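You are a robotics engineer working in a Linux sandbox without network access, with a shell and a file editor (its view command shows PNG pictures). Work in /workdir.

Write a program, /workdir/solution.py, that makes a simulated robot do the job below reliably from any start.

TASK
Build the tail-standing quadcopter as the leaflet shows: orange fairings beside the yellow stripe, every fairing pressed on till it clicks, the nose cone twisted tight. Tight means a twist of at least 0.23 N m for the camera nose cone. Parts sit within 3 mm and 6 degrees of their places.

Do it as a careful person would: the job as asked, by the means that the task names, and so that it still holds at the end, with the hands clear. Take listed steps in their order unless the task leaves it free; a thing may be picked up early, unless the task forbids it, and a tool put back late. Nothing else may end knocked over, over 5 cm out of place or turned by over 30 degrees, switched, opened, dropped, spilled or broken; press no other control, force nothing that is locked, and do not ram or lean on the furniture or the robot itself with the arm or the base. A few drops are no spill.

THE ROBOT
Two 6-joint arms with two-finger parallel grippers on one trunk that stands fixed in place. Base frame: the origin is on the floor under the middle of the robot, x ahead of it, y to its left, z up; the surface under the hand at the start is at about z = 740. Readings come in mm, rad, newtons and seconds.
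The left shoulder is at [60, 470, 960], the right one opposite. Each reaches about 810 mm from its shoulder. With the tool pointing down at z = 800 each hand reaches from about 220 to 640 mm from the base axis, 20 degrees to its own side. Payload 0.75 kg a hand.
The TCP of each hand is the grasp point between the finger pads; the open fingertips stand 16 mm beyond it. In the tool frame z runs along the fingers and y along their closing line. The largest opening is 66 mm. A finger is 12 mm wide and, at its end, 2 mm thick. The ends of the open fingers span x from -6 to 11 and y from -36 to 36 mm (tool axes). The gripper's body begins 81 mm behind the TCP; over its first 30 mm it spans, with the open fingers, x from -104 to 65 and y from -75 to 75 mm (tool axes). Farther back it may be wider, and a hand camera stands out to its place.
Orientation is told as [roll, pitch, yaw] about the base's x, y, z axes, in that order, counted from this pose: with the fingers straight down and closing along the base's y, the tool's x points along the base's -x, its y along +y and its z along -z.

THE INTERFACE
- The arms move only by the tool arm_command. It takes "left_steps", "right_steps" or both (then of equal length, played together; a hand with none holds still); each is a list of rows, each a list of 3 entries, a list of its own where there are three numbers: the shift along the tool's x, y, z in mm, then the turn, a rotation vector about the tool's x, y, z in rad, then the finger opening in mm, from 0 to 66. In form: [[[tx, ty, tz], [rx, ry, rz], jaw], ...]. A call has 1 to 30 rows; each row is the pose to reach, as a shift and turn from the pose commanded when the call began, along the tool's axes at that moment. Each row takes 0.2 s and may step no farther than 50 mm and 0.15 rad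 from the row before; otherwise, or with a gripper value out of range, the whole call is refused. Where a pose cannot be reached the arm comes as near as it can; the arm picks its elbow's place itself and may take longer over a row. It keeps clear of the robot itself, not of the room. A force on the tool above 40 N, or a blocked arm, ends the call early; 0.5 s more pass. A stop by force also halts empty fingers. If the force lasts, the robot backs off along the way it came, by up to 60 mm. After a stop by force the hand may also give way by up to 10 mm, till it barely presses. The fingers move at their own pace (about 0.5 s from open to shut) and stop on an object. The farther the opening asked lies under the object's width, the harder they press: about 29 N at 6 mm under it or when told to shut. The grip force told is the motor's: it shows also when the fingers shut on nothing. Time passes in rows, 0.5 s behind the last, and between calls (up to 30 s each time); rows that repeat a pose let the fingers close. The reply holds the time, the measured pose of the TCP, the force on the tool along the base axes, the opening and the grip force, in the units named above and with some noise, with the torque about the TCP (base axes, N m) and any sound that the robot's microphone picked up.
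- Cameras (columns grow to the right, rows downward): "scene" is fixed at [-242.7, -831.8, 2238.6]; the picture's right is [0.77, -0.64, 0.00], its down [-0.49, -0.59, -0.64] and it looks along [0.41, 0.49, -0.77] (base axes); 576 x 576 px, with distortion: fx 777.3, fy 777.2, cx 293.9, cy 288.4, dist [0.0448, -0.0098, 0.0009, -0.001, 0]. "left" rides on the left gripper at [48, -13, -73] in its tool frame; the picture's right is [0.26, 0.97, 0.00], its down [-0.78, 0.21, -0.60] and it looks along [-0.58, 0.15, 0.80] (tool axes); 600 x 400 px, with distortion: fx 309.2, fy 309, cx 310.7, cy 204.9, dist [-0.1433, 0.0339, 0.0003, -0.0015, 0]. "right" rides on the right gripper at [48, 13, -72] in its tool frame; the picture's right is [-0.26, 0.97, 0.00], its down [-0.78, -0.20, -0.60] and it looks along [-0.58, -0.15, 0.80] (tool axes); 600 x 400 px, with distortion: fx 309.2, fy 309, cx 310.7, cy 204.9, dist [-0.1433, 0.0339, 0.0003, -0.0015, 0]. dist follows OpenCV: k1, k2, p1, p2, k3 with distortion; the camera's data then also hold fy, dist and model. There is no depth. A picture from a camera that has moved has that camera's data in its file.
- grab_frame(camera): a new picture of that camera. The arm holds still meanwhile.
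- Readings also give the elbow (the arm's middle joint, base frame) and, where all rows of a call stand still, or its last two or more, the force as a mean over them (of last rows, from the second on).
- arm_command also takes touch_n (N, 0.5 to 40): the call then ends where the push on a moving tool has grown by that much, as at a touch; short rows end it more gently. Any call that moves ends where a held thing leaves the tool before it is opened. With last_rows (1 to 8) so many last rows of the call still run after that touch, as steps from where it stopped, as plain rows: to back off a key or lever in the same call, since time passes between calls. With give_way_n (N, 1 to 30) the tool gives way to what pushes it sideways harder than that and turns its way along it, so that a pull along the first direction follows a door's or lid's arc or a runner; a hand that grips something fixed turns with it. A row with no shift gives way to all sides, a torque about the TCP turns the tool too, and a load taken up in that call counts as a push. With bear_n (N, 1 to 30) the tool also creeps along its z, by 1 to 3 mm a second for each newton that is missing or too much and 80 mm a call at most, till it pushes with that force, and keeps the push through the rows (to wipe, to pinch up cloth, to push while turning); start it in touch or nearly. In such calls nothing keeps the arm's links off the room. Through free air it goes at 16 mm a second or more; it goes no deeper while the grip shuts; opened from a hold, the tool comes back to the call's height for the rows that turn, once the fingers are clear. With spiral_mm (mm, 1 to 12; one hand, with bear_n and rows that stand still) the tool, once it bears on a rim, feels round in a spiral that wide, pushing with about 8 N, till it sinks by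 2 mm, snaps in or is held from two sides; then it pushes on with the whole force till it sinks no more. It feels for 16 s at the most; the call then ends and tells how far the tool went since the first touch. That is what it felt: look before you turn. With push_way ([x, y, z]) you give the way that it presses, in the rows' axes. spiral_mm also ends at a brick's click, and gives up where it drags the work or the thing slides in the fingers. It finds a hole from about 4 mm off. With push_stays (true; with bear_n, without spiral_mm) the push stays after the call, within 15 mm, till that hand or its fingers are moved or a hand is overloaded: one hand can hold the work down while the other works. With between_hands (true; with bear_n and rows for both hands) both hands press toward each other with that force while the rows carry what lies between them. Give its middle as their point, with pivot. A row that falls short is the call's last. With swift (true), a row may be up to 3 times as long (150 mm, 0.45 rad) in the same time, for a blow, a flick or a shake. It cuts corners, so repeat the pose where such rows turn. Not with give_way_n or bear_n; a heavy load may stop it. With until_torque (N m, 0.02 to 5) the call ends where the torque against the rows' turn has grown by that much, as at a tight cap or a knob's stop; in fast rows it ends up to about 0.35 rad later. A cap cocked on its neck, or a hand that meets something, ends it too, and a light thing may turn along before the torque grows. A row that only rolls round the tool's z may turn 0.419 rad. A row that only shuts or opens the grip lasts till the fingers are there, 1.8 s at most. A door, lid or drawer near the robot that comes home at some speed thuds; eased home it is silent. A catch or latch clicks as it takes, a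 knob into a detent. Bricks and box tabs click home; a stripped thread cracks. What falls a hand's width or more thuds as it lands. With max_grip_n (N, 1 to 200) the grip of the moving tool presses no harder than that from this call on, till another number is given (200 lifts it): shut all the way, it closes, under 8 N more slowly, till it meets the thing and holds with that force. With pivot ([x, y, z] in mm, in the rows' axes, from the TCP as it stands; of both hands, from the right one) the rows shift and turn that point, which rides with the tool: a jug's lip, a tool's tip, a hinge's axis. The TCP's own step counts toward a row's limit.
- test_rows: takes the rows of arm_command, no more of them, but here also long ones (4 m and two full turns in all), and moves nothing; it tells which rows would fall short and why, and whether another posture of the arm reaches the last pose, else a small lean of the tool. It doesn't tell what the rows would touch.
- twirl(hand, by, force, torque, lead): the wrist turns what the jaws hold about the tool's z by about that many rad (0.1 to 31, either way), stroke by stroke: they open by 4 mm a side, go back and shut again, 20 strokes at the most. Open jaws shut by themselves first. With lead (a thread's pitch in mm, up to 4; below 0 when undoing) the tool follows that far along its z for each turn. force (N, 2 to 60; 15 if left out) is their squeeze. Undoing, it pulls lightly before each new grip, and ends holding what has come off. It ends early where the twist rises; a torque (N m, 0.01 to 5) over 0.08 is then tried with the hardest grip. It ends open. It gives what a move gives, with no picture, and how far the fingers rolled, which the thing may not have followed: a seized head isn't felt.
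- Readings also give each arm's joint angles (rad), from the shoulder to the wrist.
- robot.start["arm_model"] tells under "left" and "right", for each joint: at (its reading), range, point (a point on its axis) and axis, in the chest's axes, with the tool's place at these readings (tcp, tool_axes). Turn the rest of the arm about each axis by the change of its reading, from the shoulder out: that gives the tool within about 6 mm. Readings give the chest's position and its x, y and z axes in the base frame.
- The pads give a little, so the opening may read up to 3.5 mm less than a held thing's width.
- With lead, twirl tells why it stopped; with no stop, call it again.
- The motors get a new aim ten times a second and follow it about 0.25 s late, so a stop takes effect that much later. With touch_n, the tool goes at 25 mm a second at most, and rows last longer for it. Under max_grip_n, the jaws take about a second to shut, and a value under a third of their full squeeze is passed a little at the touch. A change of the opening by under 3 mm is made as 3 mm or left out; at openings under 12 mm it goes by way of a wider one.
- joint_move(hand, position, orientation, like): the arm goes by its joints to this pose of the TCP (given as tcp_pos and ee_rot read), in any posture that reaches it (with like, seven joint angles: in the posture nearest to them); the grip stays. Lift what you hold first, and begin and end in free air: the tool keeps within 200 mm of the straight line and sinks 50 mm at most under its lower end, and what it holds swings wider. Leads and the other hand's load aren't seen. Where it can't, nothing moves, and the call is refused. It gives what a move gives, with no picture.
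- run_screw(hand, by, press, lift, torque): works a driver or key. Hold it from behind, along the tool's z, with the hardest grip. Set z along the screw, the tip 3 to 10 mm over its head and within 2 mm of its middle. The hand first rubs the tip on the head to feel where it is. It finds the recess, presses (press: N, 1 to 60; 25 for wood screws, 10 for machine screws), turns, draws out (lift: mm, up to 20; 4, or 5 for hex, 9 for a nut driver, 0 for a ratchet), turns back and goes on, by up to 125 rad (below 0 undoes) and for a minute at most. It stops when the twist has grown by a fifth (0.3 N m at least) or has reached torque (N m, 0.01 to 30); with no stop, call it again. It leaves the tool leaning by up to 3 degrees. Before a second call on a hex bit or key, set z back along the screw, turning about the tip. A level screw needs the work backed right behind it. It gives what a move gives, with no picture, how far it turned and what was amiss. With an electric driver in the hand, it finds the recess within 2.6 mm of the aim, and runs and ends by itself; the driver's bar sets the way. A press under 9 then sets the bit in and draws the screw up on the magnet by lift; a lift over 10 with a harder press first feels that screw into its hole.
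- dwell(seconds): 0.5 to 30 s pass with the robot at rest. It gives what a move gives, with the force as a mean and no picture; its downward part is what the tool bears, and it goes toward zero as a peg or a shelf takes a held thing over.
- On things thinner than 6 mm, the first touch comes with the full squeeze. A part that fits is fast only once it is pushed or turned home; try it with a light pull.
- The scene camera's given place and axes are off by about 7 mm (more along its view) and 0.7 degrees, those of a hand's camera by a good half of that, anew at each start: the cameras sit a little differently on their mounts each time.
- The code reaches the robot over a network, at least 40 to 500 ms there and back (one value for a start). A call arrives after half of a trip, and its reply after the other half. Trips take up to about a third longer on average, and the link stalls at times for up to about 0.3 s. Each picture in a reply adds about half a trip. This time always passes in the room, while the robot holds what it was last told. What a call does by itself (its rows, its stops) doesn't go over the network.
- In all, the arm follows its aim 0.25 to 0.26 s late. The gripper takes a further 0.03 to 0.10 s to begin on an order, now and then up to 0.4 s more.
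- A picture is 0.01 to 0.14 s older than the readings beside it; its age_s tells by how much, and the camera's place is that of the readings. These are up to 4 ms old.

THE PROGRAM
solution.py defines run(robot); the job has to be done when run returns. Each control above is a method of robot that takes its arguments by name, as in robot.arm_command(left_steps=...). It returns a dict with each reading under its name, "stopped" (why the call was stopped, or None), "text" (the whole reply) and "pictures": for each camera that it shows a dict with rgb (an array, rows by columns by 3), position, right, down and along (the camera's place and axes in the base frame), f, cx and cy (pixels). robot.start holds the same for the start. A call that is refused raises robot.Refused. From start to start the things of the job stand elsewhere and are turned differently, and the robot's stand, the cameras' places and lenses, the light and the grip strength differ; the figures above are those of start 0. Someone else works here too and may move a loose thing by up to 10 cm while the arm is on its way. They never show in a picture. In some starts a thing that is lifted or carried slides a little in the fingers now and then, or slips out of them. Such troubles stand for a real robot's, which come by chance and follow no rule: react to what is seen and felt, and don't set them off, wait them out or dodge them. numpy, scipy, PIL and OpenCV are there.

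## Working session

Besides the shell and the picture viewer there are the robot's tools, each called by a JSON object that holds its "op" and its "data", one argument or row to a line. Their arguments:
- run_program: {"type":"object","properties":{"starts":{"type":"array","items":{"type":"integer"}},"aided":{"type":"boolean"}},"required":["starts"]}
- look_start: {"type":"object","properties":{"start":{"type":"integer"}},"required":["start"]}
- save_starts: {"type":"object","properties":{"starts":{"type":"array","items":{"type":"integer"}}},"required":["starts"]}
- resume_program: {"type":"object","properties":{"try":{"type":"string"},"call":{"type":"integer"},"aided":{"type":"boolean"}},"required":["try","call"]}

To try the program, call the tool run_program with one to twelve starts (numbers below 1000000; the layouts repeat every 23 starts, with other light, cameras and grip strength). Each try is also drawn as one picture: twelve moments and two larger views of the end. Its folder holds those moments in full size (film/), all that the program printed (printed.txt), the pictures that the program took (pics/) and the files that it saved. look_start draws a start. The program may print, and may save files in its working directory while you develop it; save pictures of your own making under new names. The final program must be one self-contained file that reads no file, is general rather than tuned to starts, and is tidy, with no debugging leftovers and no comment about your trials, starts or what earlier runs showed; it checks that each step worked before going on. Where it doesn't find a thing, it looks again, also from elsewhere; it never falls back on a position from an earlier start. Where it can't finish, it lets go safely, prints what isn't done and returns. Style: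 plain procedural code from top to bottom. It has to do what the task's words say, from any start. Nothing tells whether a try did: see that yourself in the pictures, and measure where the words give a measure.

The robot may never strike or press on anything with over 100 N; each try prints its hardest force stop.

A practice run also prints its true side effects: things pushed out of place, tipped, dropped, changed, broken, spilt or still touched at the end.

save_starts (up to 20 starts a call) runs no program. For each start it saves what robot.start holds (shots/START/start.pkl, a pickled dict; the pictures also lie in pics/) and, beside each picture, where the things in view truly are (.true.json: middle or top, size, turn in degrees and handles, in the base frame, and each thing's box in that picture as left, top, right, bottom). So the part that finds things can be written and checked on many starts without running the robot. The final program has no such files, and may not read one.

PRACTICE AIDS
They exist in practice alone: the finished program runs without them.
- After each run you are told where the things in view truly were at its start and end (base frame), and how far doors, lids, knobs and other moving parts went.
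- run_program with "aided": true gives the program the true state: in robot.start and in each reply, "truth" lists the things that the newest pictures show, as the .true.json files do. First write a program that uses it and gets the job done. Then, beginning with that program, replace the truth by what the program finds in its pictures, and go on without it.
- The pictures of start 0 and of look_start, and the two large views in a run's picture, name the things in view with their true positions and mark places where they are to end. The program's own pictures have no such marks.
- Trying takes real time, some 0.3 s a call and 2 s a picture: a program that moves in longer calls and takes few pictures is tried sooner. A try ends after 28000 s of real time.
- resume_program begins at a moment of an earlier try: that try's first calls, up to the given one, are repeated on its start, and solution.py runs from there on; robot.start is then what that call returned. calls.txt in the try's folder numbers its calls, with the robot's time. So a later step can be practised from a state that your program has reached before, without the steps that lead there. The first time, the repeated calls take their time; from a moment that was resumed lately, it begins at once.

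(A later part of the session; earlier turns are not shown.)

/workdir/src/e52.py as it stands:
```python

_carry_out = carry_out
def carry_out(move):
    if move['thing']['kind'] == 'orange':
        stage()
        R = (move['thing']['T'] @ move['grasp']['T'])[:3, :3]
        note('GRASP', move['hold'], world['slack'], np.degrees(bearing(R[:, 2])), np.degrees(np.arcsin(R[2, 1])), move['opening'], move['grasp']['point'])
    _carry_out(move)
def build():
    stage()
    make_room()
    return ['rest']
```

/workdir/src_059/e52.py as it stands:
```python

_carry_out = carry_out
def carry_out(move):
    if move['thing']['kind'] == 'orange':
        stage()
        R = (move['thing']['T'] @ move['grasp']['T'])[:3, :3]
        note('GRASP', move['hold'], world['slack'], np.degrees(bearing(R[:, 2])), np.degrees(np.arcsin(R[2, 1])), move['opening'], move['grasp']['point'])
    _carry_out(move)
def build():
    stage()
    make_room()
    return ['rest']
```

```bash
cd /workdir; cat src/find.py; cat dv.py; cat e52.py e53.py
```

```text
# ---------------------------------------------------------------- finding things by colour and outline

def corners_of(shape):
    return np.vstack([hull[3] for hull in shape['hulls']])


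def resting(shape, up):
    """The pose in which a body rests on the table, with its middle over the origin and this direction of its own upward."""
    up = unit(np.array(up, float))
    across = unit(np.cross(up, [1e-6, 0, 1]))
    R = np.array([np.cross(across, up), across, up])
    return pose([*-(R @ middle_of(shape))[:2], -(corners_of(shape) @ up).min()], R)


def is_lying(T):
    return T[2, 2] < 0.7


def stuffing_of(shape):
    """Points spread evenly through the inside of a body."""
    corners = corners_of(shape)
    points = np.random.default_rng(0).uniform(corners.min(0), corners.max(0), (20000, 3))
    inside = [(points @ planes[:, :3].T + planes[:, 3]).max(1) < -1 for planes, _, _, _ in shape['hulls']]
    return points[np.any(inside, 0)][:200]


def kind_of(shape, tint, count, period, span, standing, *fallen):
    """period is the turn after which it looks the same (0: any), and span the range of turns in which its outline is sought.
    standing lists its upright pose on the table, and fallen the directions of its own that point up when it has fallen over."""
    shape['stuffing'] = stuffing_of(shape)
    return dict(shape=shape, tint=tint, count=count, period=period, span=span, rests=standing + [resting(shape, up) for up in fallen])


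FULL, QUARTER_TURN = 2 * np.pi, np.pi / 2
NOSE_DOWN = [(np.cos(tilt), 0, -np.sin(tilt)) for tilt in (0.15, 0.5, 0.85, 1.2)]
KINDS = dict(
    jig=kind_of(JIG, 'solid', 1, FULL, 0, [pose()]),
    leaflet=kind_of(LEAFLET, 'solid', 1, FULL, 1.4, [pose((-70, 0, 0))]),
    stand=kind_of(STAND, 'white', 1, np.pi, np.pi, [pose()]),
    battery=kind_of(BATTERY, 'blue', 1, QUARTER_TURN, QUARTER_TURN, [pose()], (1, 0, 0), (0, 0, -1)),
    orange=kind_of(FAIRING, 'orange', 2, 0, 0, [pose()], *NOSE_DOWN),
    cone=kind_of(CONE, 'dark', 1, FULL, 0, [pose()], (1, 0, -0.31)),
    white=kind_of(FAIRING, 'white', 2, 0, 0, [pose()], *NOSE_DOWN),
    wing=kind_of(WING, 'dark', 4, FULL, FULL, [pose((-45, 0, 0))], (0.169, 1, 0), (0.169, -1, 0)),
    motor=kind_of(MOTOR, 'solid', 4, 0, 0, [], (1, 0, 0.143), (0, 0, -1)))
TABLE_X, TABLE_Y = (240, 900), (-640, 560)
WORK_SPACE = new_shape()
add_hull(WORK_SPACE, list(itertools.product(TABLE_X, TABLE_Y, (0, 80))))


def table_grid(step):
    return np.array([(x, y, world['jig'][2, 3]) for x in np.arange(*TABLE_X, step) for y in np.arange(*TABLE_Y, step)])


def above(value, level, width):
    return np.clip((value - level) / width + 0.5, 0, 1)


def tints(view):
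    """For each colour that matters, how well every pixel has it; colours are judged against that of the table."""
    if 'tints' not in view:
        level = np.log(view['tone'] + 4)
        points = table_grid(15)
        points = points[in_picture(view, pixels_of(view, points)) & ~hidden(points, view['T'][:3, 3], bodies_but(), 2.0)]
        table = sample(level, pixels_of(view, points)[None])[0] if len(points) else np.zeros((0, 3))
        table = table[table[:, 0] - table[:, 2] < -0.12]
        colours = world.setdefault(('table', view['camera']), [])
        if len(table) >= (200 if colours else 20):
            colours.append(np.median(table, 0))
        level -= np.median(colours or [np.log([85, 100, 112])], 0).astype(np.float32)
        light, warmth = level.mean(2), level[..., 0] - level[..., 2]
        lime = level[..., 1] - (level[..., 0] + level[..., 2]) / 2
        dark = above(warmth - 3 * lime - 0.15 * light, 0.24, 0.16) * above(-light, 0.2, 0.2)
        dark *= above(-warmth, -0.36, 0.12) * above(warmth, -0.2, 0.15)
        white = above(warmth, 0.17, 0.12) * above(-warmth, -0.7, 0.2) * above(light + 4 * lime, -0.65, 0.3)
        view['tints'] = dict(dark=dark, white=white, solid=np.maximum(dark, above(warmth, 0.14, 0.12)),
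                             orange=above(warmth, 0.9, 0.3), blue=above(-warmth, 0.2, 0.15),
                             yellow=above(warmth, 0.9, 0.3) * above(lime, 0.12, 0.1))
    return view['tints']


def things_of(*kinds):
    return [thing for thing in world['things'] if thing['kind'] in kinds]


def thing_at(*seat):
    return next((thing for thing in world['things'] if thing['seat'] == seat), None)


def add_thing(kind, T, seat=None):
    """seat is None on the table, misses lists the holds with which a move failed, done tells that it is fitted for good,
    seen_in and clarity are the number and the clarity of the picture in which it was last measured,
    and faced tells that a cone's turn is known from seeing its lens face on."""
    world['things'].append(dict(kind=kind, T=T, seat=seat, misses=[], done=False, seen_in=0, clarity=0.0, faced=False))
    return world['things'][-1]


def forget(*gone):
    world['things'] = [thing for thing in world['things'] if not any(thing is lost for lost in gone)]


def is_known(thing):
    return any(thing is known for known in world['things'])


def missing(kind):
    return KINDS[kind]['count'] - len(things_of(kind))


def bodies_but(*left_out):
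    """The jig and all known things, each as (shape, pose)."""
    things = [thing for thing in world['things'] if not any(thing is gone for gone in left_out)]
    return [(JIG, world['jig'])] + [(KINDS[thing['kind']]['shape'], thing['T']) for thing in things]


def on_level(view, pixel, height):
    """The point at this height that a pixel shows."""
    eye, ray = view['T'][:3, 3], view['T'][:3, :3] @ rays_of(view['lens'], pixel)[0]
    return eye + ray * (height - eye[2]) / min(ray[2], -1e-3)


def colour_maps(view, kind, others):
    """What each pixel is worth inside a thing's outline, and what it costs just outside."""
    free = view['free'] & (cv2.dilate(cover(view, others), np.ones((3, 3), np.uint8)) == 0)
    if view['camera'] == 'scene':
        free &= cover(view, [(WORK_SPACE, pose((0, 0, world['jig'][2, 3])))]) > 0
    tint = tints(view)[KINDS[kind]['tint']] * free
    return np.dstack([2 * tint - free, tint]).astype(np.float32)


def slide(view, shape, poses, maps, reach, size=16):
    """Slide each pose across the table by up to reach mm. Gives the best fit of an outline to the colours, and its pose."""
    middle = apply(poses[0], middle_of(shape))
    centre = pixels_of(view, middle)
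    shapes = [outlines(view, shape, T) for T in poses]
    if not all(shapes):
        return -1.0, poses[0]
    zoom = size / max(np.abs(polygon - centre).max() for polygons in shapes for polygon in polygons)
    half, rim = size + size // 8, np.ones((size // 4 + 1,) * 2, np.uint8)
    steps = int(reach * zoom * view['lens']['f'] / apply(inv(view['T']), middle)[2] + 0.7)
    patch = cv2.warpAffine(maps, np.c_[zoom * np.eye(2), half + steps - zoom * centre], (2 * (half + steps) + 1,) * 2)
    gain, loss = cv2.split(patch)
    best = (-np.inf,)
    for T, polygons in zip(poses, shapes):
        inside = filled([(polygon - centre) * zoom + half for polygon in polygons], (2 * half + 1,) * 2).astype(np.float32)
        around = cv2.dilate(inside, rim) - inside
        score = (cv2.matchTemplate(gain, inside / inside.sum(), cv2.TM_CCORR)
                 - cv2.matchTemplate(loss, around / around.sum(), cv2.TM_CCORR))
        if score.max() > best[0]:
            best = score.max(), T, np.array(np.unravel_index(score.argmax(), score.shape))[::-1] - steps
    return best[0], pose(on_level(view, centre + best[2] / zoom, middle[2]) - middle) @ best[1]


def search(view, kind, rests, others):
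    """Poses on the table at which the picture may show a thing of this kind beside the other bodies, with their scores."""
    shape = KINDS[kind]['shape']
    maps = colour_maps(view, kind, others)
    middle, extent = middle_of(shape), max(hull[2] for hull in shape['hulls'])
    step = max(60.0, 0.6 * extent)
    seen = cv2.integral(maps[..., 1])
    found = []
    for rest in rests:
        span = FULL if is_lying(rest) else KINDS[kind]['span']
        yaws = np.arange(-span / 2, span / 2 + 0.01, np.pi / 9)
        for cell in table_grid(step):
            X = apply(inv(view['T']), cell + [0, 0, apply(rest, middle)[2]])
            if X[2] < max(50.0, 0.7 * np.hypot(X[0], X[1])):
                continue
            scale, centre = view['lens']['f'] / X[2], project(view['lens'], X)
            (u0, v0), (u1, v1) = np.clip([centre - 0.6 * step * scale, centre + 0.6 * step * scale], 0, maps.shape[1::-1]).astype(int)
            if seen[v1, u1] + seen[v0, u0] - seen[v0, u1] - seen[v1, u0] < 0.3 * (min(extent, 0.6 * step) * scale) ** 2:
                continue
            score, T = slide(view, shape, [pose(cell, Rz(yaw)) @ rest for yaw in yaws], maps, 0.6 * step)
            for fine in (0.15, 0.06):
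                if score > 0.1:
                    spins = [0] if len(yaws) == 1 else fine * np.array([0, -1, 1, -2, 2])
                    score, T = slide(view, shape, [turned(T, spin, middle) for spin in spins], maps, 0.3 * extent, 32)
            x, y, _ = apply(T, middle)
            if score > 0.2 and TABLE_X[0] < x < TABLE_X[1] and TABLE_Y[0] < y < TABLE_Y[1]:
                found.append((score, T))
    best = []
    for score, T in sorted(found, key=lambda entry: -entry[0]):
        if all(np.abs(gap(T, better) / [4, 4, 4, 0.1, 0.1, 0.1]).max() > 1 for _, better in best):
            best.append((score, T))
    return best[:8 * len(rests)]


def sharpness(view, T):
    """Pixels to the millimetre at a pose."""
    return view['lens']['f'] / np.linalg.norm(T[:3, 3] - view['T'][:3, 3])


def showing(view, shape, T, others):
    """The pixels at which points spread through a body show, and what share of those points they are."""
    points = apply(T, shape['stuffing'])
    X = apply(inv(view['T']), points)
    pixels = project(view['lens'], X)
    seen = np.flatnonzero((X[:, 2] > 0.6 * np.hypot(X[:, 0], X[:, 1])) & in_picture(view, pixels, 1))
    seen = seen[~hidden(points[seen], view['T'][:3, 3], others, 0.5)]
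    return pixels[seen].round().astype(int), len(seen) / len(points)


def clarity(view, T, shown):
    """How well a picture tells a thing's place on the table: from near, from above and unhidden."""
    return sharpness(view, T) * unit(view['T'][:3, 3] - T[:3, 3])[2] * shown


def colour_share(view, kind, pixels):
    return tints(view)[KINDS[kind]['tint']][pixels[:, 1], pixels[:, 0]].mean() if len(pixels) else 0.0


def spread_about(point, T, sizes):
    """The covariance of the nudges of a pose that shift it and turn it about a point by these sizes."""
    lever = np.eye(6)
    lever[:3, 3:] = np.cross(point - T[:3, 3], np.eye(3)).T
    return lever @ np.diag(sizes) ** 2 @ lever.T


def foot_blueness(view, T, others):
    """How blue the least blue belt near the foot of a battery at T is, or nan where that end can't be seen."""
    belt = [(*corner[::order], z) for corner in itertools.product((-11, -9, -7, 7, 9, 11), (-13.9, 13.9))
            for order in (1, -1) for z in (-1, 0, 1)]
    values = []
    for height in (2, 4, 6, 8):
        points = apply(T @ pose((0, 0, height)), belt)
        pixels = pixels_of(view, points)
        seen = in_picture(view, pixels) & ~hidden(points, view['T'][:3, 3], [(BATTERY, T)] + list(others))
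        if seen.sum() < 9:
            return np.nan
        red, _, blue = sample(view['tone'], pixels[None, seen])[0].T
        values.append(np.median(blue - red))
    return max(min(values), 0) + 10


def right_way_round(view, T, others):
    """The battery's outline is the same end over end, so its pose is reversed if the black band shows at the other end."""
    reverse = T @ END_OVER_END
    return reverse if sharpness(view, T) > 0.5 and foot_blueness(view, T, others) > 1.4 * foot_blueness(view, reverse, others) else T


def measure(view, kind, T, others, shift=4.0, spin=0.1, rise=0.7, rock=0.002):
    """Lay a resting thing's edges on the picture. Adds how much of it shows, and how much of that has its colour."""
    shape = KINDS[kind]['shape']
    if is_lying(T):
        rock = 0.15 if shape is FAIRING else 0.05
        spread = spread_about(apply(T, middle_of(shape)), T, [shift, shift, rise + 0.5, rock, rock, 1.5 * spin])
    else:
        spread = np.diag([shift, shift, rise, rock, rock, spin if KINDS[kind]['period'] else 1e-4]) ** 2
    far = np.clip((1.5 * max(shift, rise) + 1) * sharpness(view, T), 2.5, 9)
    fit = match(view, shape, T, spread, others, np.geomspace(far, 1.5, 5))
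    if kind == 'battery':
        fit['T'] = right_way_round(view, fit['T'], others)
    pixels, fit['shown'] = showing(view, shape, fit['T'], others)
    fit['colour'] = colour_share(view, kind, pixels)
    return fit


def evidence(fit):
    """The edge samples that fit, less a part of those that don't."""
    return fit['count'] * (1.4 - 0.4 / max(fit['share'], 0.01))


def best_guess(view, kind, others):
    """The best fit of a thing of this kind on the table beside the other bodies, or None. Only close pictures show fallen things."""
    shape, close, found = KINDS[kind]['shape'], view['camera'] in HANDS and world['ready'], []
    for score, T in search(view, kind, [rest for rest in KINDS[kind]['rests'] if close or not is_lying(rest)], others):
        if not is_lying(T) or clarity(view, T, 1.0) > 0.5:
            fit = measure(view, kind, T, others, 10.0 if kind == 'leaflet' else 4.0)
            fit['worth'] = score + fit['share'] * min(1, 0.5 + fit['shown']) - 0.15 * (is_lying(T) and kind != 'motor')
            sound = fit['share'] > 0.45 and fit['colour'] > 0.55 and fit['worth'] > 0.85
            if sound and gaps(balls_in(shape, fit['T']), solids_of(others)).min() > -7:
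                found.append(fit)
    best = max(found, key=lambda fit: fit['worth'], default=None)
    if best and shape is FAIRING:
        rivals = [fit for fit in found if np.linalg.norm((fit['T'] - best['T'])[:3] @ [*middle_of(shape), 1]) < 25]
        return max(rivals, key=lambda fit: evidence(fit) + 40 * fit['worth'])
    return best


def discover(view, kind):
    """Add the thing of this kind that the picture shows best among those not yet known. Tells whether there is one."""
    fit = best_guess(view, kind, bodies_but())
    if fit:
        add_thing(kind, fit['T']).update(seen_in=view['number'], fit=fit, clarity=0.5 * clarity(view, fit['T'], fit['shown']))
        note('found', view['camera'], kind, fit['T'][:3, 3], fit['T'][:3, 2], fit['worth'], fit['share'])
    return fit is not None
# offline access to the program's modules
import os,sys,glob
os.chdir('/workdir')
for f in ['head','vision','parts','arm','calib']+[x for x in ['hand','find','plan','watch','task'] if os.path.exists(f'src/{x}.py')]+['dbg']: exec(compile(open(f'/workdir/src/{f}.py').read(),f+'.py','exec'))
from mont import load, mont, gam, stream
def use(e):
    w,a=copy.deepcopy(e['snap']); world.clear(); world.update(w); world.setdefault('sightings',[]); arms.update(a); world['reply']=e['state']
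def view_of(e,cal=None):
    use(e)
    if cal:
        for h in HANDS: arms[h]['errors']=cal[1][1][h]['errors']
        world['jig']=cal[1][0]['jig']
    c=e['cam']; v=make_view(e['r']['pictures'][c]); v['camera']=c; v['number']=-1
    if c in HANDS:
        v['q']=arms[c]['q'].copy(); v['T']=tool_pose(c)@camera_mount(c)
        if 'finger_free' in globals(): v['free']=finger_free(c,v)
    return v
def cp(path): return pickle.load(open(glob.glob('/workdir/runs/'+path)[0],'rb'))
def calls(run): return stream(glob.glob(f'/workdir/runs/{run}*')[0]+'/calls.pkl')
def overlay(view,bodies,scale=2,box=None,g=0.6,colors=[(255,0,0),(0,255,0),(255,255,0),(0,255,255),(255,0,255)],hide=(),free=False):
    im=gam(view['rgb'].astype(np.uint8),g)
    if free: im=np.where(view['free'][...,None],im,(im*np.array([1,0.8,0.5])).astype(np.uint8))
    im=cv2.resize(im,None,fx=scale,fy=scale,interpolation=cv2.INTER_CUBIC)
    for i,(s,T) in enumerate(bodies):
        _,_,uv,n=visible_edges(view,s,T,list(bodies)+list(hide))
        for u in uv:
            p=((u+0.5)*scale-0.5).round().astype(int); cv2.circle(im,(int(p[0]),int(p[1])),1 if scale>=3 else 0,colors[i%len(colors)],-1)
    if box is not None:
        c,w,h=box; c=pixels_of(view,np.array(c,float)) if len(c)==3 else c
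        x0=int(np.clip(c[0]-w/2,0,view['rgb'].shape[1]-w)*scale); y0=int(np.clip(c[1]-h/2,0,view['rgb'].shape[0]-h)*scale); im=im[y0:y0+int(h*scale),x0:x0+int(w*scale)]
    if view.get('camera')!='scene': im=im[::-1,::-1]
    return np.ascontiguousarray(im)
def rectify(v,T,ur,vr,s=4,g=0.5,grid=10):
    # plane = T's x (columns) and y (rows)
    U,V=np.meshgrid(np.arange(ur[0],ur[1],1/s),np.arange(vr[0],vr[1],1/s)); P=np.stack([U,V,0*U],-1)
    im=gam(np.clip(sample(v['rgb'],pixels_of(v,apply(T,P))),0,255).astype(np.uint8),g)
    for u in range(int(np.ceil(ur[0]/grid)*grid),int(ur[1]),grid):
        for w in range(int(np.ceil(vr[0]/grid)*grid),int(vr[1]),grid): cv2.circle(im,(int((u-ur[0])*s),int((w-vr[0])*s)),2 if u==0 or w==0 else 1,(255,0,0),-1)
        if u%(2*grid)==0: cv2.putText(im,str(u),(int((u-ur[0])*s)-10,12),0,0.4,(0,0,255),1)
    for w in range(int(np.ceil(vr[0]/grid/2)*grid*2),int(vr[1]),2*grid): cv2.putText(im,str(w),(2,int((w-vr[0])*s)+4),0,0.4,(0,0,255),1)
    return im
def plot(panels,cols,out='v/a.png',W=420,H=330):
    ims=[]
    for title,series in panels:
        im=np.full((H,W,3),255,np.uint8); X=np.concatenate([s[0] for s in series]); Y=np.concatenate([s[1] for s in series])
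        x0,x1,y0,y1=X.min(),X.max(),Y.min(),Y.max(); f=lambda x,y:(int(30+(x-x0)/(x1-x0+1e-9)*(W-40)),int(H-20-(y-y0)/(y1-y0+1e-9)*(H-40)))
        cv2.line(im,f(x0,0),f(x1,0),(200,200,200)); cv2.line(im,f(0,y0),f(0,y1),(200,200,200))
        for s,c in zip(series,[(220,0,0),(0,150,0),(0,0,230),(0,0,0),(230,140,0),(160,0,160)]*3):
            for x,y in zip(s[0],s[1]): cv2.circle(im,f(x,y),2,c,-1)
            if len(s)>2: cv2.polylines(im,[np.array([f(x,y) for x,y in zip(s[0],s[1])])],False,c)
        cv2.putText(im,f'{title} x[{x0:.1f},{x1:.1f}] y[{y0:.1f},{y1:.1f}]',(5,14),0,0.45,(0,0,0),1); ims.append(im)
    mont(ims,out,cols)cat: e52.py: No such file or directory
cat: e53.py: No such file or directory
```

```bash
cd /workdir; ls src; cat src/dbg.py; cat src/e52.py src/e53.py src/full.py; cat fin.py; ls runs/060_start265 | head -80
```

```text
arm.py
arm0.py
calib.py
dbg.py
e1.py
e10.py
e11.py
e12.py
e13.py
e14.py
e15.py
e16.py
e17.py
e18.py
e19.py
e2.py
e20.py
e21.py
e22.py
e23.py
e3.py
e30.py
e31.py
e32.py
e4.py
e40.py
e41.py
e42.py
e44.py
e47.py
e52.py
e53.py
e8.py
e9.py
find.py
full.py
hand.py
head.py
parts.py
plan.py
task.py
vision.py
watch.py
x_base.py
x_exp.py
x_kin.py

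import pickle, time, copy, os, sys
np.set_printoptions(suppress=True, precision=2, linewidth=200)
LOG = dict(calls=[], pics=[]); T0 = time.time()
def slim(r): return {k: v for k, v in r.items() if k not in ('pictures', 'arm_model')}
class Spy:
    def __init__(s, robot, n0=0):
        s.r = robot; s.start = robot.start; s.Refused = robot.Refused; s.n = n0; s.truth = robot.start.get('truth')
    def __getattr__(s, name):
        f = getattr(s.r, name)
        def call(**kw):
            s.n += 1
            flush()
            t0 = time.time(); r = f(**kw); LOG['t_' + name] = LOG.get('t_' + name, 0) + time.time() - t0
            if r.get('truth'): s.truth = r['truth']
            e = dict(n=s.n, name=name, kw={k: v for k, v in kw.items() if 'steps' not in k}, r=slim(r), tag=LOG.get('tag', ''),
                     aim={h: arms[h]['aim'].copy() for h in arms if 'aim' in arms[h]})
            with open('calls.pkl', 'ab') as out: pickle.dump(e, out)
            if name == 'grab_frame':
                c = kw['camera']
                LOG['pics'].append(dict(n=s.n, tag=LOG.get('tag', ''), cam=c, r=r, state=slim(world['reply']), snap=snapshot(True)))
            else:
                ex = [l for l in r['text'].split('\n') if not l.startswith(('left_', 'right_', 'chest', 'clock', 'stop')) and 'joints allow' not in l]
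                if ex or r['stopped']: note('!!', (r['stopped'] or '')[:110], ' | '.join(ex)[:220])
            return r
        return call
def flush():
    if LOG['pics']:
        with open('log.pkl', 'ab') as out: pickle.dump(dict(LOG['pics'].pop(), after=snapshot(True)), out)
    if LOG.get('notes'):
        with open('notes.txt', 'a') as out: out.write(''.join('%d %s\n' % (n, ' '.join(fmt(x) for x in a)) for n, a in LOG.pop('notes')))
def snapshot(light=False):
    memo = {id(t['view']): 0 for t in world.get('things', []) + [a['held'] for a in arms.values() if a['held']] if 'view' in t}
    return copy.deepcopy(({k: v for k, v in world.items() if k not in ('robot', 'reply') and not (light and k in ('sightings', 'scene'))}, arms), memo)
def checkpoint(name):
    pickle.dump((world['robot'].n, snapshot()), open(f'cp_{name}.pkl', 'wb')); print('CP', name, world['robot'].n)
def restore(robot, path, call=None):
    import glob
    n, (w, a) = pickle.load(open(glob.glob('/workdir/runs/' + path)[0], 'rb'))
    world.clear(); world.update(w); arms.update(a); world['robot'] = Spy(robot, call or n)
    if 'left_tcp_pos' in robot.start: take_readings(robot.start)
    else: take_readings(world['robot'].dwell(seconds=0.5))
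def dump():
    print('real', int(time.time() - T0), {k[2:]: int(v) for k, v in LOG.items() if k.startswith('t_')})
    import resource; print('MB', resource.getrusage(0).ru_maxrss // 1024, 'cpu', int(time.process_time())); flush()
def tag(t): LOG['tag'] = t
def truth(name):
    t = world['robot'].truth
    t = t['things'] if isinstance(t, dict) and 'things' in t else t
    return [x for x in t if x['name'] == name]
D = np.radians
def guarded(f):
    def run(robot):
        try: f(robot)
        except Exception:
            import traceback; print(traceback.format_exc()[-1200:])
        dump()
    return run
def note(*a):
    LOG.setdefault('notes', []).append((getattr(world.get('robot'), 'n', 0), copy.deepcopy(a)))
def fmt(x):
    if isinstance(x, (float, np.floating)): return '%.2f' % x
    if isinstance(x, (np.ndarray, list)): return '[' + ' '.join(('%.1f' if abs(v) > 0.25 else '%.2f') % v for v in x) + ']'
    if isinstance(x, tuple) and len(x) == 16: return '%.0f,%.0f,%.0f,z%.1f' % (x[3], x[7], np.degrees(np.arctan2(x[4], x[0])), x[10])
    if isinstance(x, tuple): return '(' + ','.join(fmt(v) for v in x) + ')'
    return str(x)
def stage():
    take_readings(world['robot'].dwell(seconds=0.5))
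    pickle.dump((world['robot'].n, snapshot()), open(f"cp_{world['robot'].n}.pkl", 'wb')); note('CP', len(open_steps()), 'open', world['reply']['clock'])
_measure_seated = measure_seated
def measure_seated(view, kind, seat, T, others):
    best = _measure_seated(view, kind, seat, T, others)
    note('seated', kind, seat, gap(best['T'], seat_pose(seat))[[0, 1, 2, 5]], best['share'], best['colour'], best['shown'], 'COCKED' * int(is_cocked(best['T'])))
    return best

_carry_out = carry_out
def carry_out(move):
    if move['thing']['kind'] == 'orange':
        stage()
        R = (move['thing']['T'] @ move['grasp']['T'])[:3, :3]
        note('GRASP', move['hold'], world['slack'], np.degrees(bearing(R[:, 2])), np.degrees(np.arcsin(R[2, 1])), move['opening'], move['grasp']['point'])
    _carry_out(move)
def build():
    stage()
    make_room()
    return ['rest']

CASES = {245: ('052_start245/cp_94.pkl', [(48, 13), (48, 17)]), 268: ('052_start268/cp_91.pkl', [(55, 13), (43, 19)]), 291: ('052_start291/cp_92.pkl', [(58, 7), (55, 17)])}
def run(robot):
    best = None
    for path, tests in CASES.values():
        n, (w, a) = pickle.load(open('/workdir/runs/' + path, 'rb'))
        d = np.abs(np.delete(robot.start['right_joint angles'], 2) - a['right']['q']).max()
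        if best is None or d < best[0]: best = d, path, tests
    restore(robot, best[1])
    th = min(things_of('orange'), key=lambda t: np.linalg.norm(t['T'][:2, 3] - [640, -50]))
    move = daring(plan_clearing, th)
    R = (move['thing']['T'] @ move['grasp']['T'])[:3, :3]
    note('GRASP', move['hold'], world['slack'], np.degrees(bearing(R[:, 2])), np.degrees(np.arcsin(R[2, 1])), move['opening'], move['grasp']['point'])
    carry_out(move)
    world['slack'] = 1.2
    for z, short in best[2]:
        cone = things_of('cone')[0]; T = cone['T']
        out = bearing(T[:3, 3] - arms['right']['shoulder']) - bearing(T[:3, 0])
        grasp = pinch((0, 0, z), [out + 0.42], [57], 45, (66, 62), short=short)[0]
        note('TEST', z, short, T[:3, 3])
        if not approach('right', cone, grasp, 66): continue
        set_jaw('right', 0); w = arms['right']['width']; note('width', w)
        look('right')
        if w > 20:
            start = tool_pose('right')
            glide('right', raised(start, 8), 5.0); look('right'); note('lifted', arms['right']['width'])
            glide('right', pose((-40, -12, 8)) @ start); glide('right', raised(start, 8)); note('moved', arms['right']['width'])
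            glide('right', raised(start, -1), 3.0)
        let_go('right', 66); observe(look('right'))
        if not things_of('cone'): break
        note('after', things_of('cone')[0]['T'][:3, 3])
run = guarded(run)
class Late(Exception): pass
_play = play
def play(*a, **k):
    if world['reply']['clock'] > CAP: raise Late
    return _play(*a, **k)
CAP = 2600
_run = run
@guarded
def run(robot):
    try: _run(Spy(robot))
    except Late: print('late', len(open_steps()))
# builds the final solution.py: the source files without note()/stage() lines
import ast, sys
src = ''.join(open('/workdir/src/%s.py' % f).read() for f in 'head vision parts arm calib hand find plan watch task'.split())
lines = src.split('\n'); drop = set()
for node in ast.walk(ast.parse(src)):
    if isinstance(node, ast.Expr) and isinstance(node.value, ast.Call) and getattr(node.value.func, 'id', '') in ('note', 'stage'):
        drop |= set(range(node.lineno - 1, node.end_lineno))
out = '\n'.join(l for k, l in enumerate(lines) if k not in drop)
tree = ast.parse(out)
open(sys.argv[1] if len(sys.argv) > 1 else '/workdir/solution.py', 'w').write(out)
for f in ast.walk(tree):
    if isinstance(f, ast.FunctionDef):
        st = {n.id for n in ast.walk(f) if isinstance(n, ast.Name) and isinstance(n.ctx, ast.Store)} | {a.arg for a in f.args.args}
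        ld = {n.id for n in ast.walk(f) if isinstance(n, ast.Name) and isinstance(n.ctx, ast.Load)}
        if st - ld - {'_'}: print('unused in', f.name, st - ld - {'_'})
used = {n.id for n in ast.walk(tree) if isinstance(n, ast.Name) and isinstance(n.ctx, ast.Load)}
top = {n.name for n in tree.body if isinstance(n, ast.FunctionDef)} | {t.id for n in tree.body if isinstance(n, ast.Assign) for t in ast.walk(n) if isinstance(t, ast.Name) and isinstance(t.ctx, ast.Store)}
top |= {(a.asname or a.name) for n in tree.body if isinstance(n, (ast.Import, ast.ImportFrom)) for a in n.names}
print('unused top', top - used - {'run'})
print('lines', out.count('\n'), 'longest', max(map(len, out.split('\n'))), 'over 140:', sum(len(l) > 140 for l in out.split('\n')))
calls.pkl
calls.txt
cp_103.pkl
cp_143.pkl
cp_168.pkl
cp_202.pkl
cp_223.pkl
cp_230.pkl
cp_234.pkl
cp_262.pkl
cp_290.pkl
cp_315.pkl
cp_340.pkl
cp_363.pkl
cp_384.pkl
cp_421.pkl
cp_455.pkl
cp_483.pkl
cp_511.pkl
cp_52.pkl
cp_593.pkl
cp_604.pkl
cp_628.pkl
cp_663.pkl
cp_719.pkl
cp_740.pkl
cp_768.pkl
film
film.png
log.pkl
notes.txt
pics
printed.txt
solution.py
```

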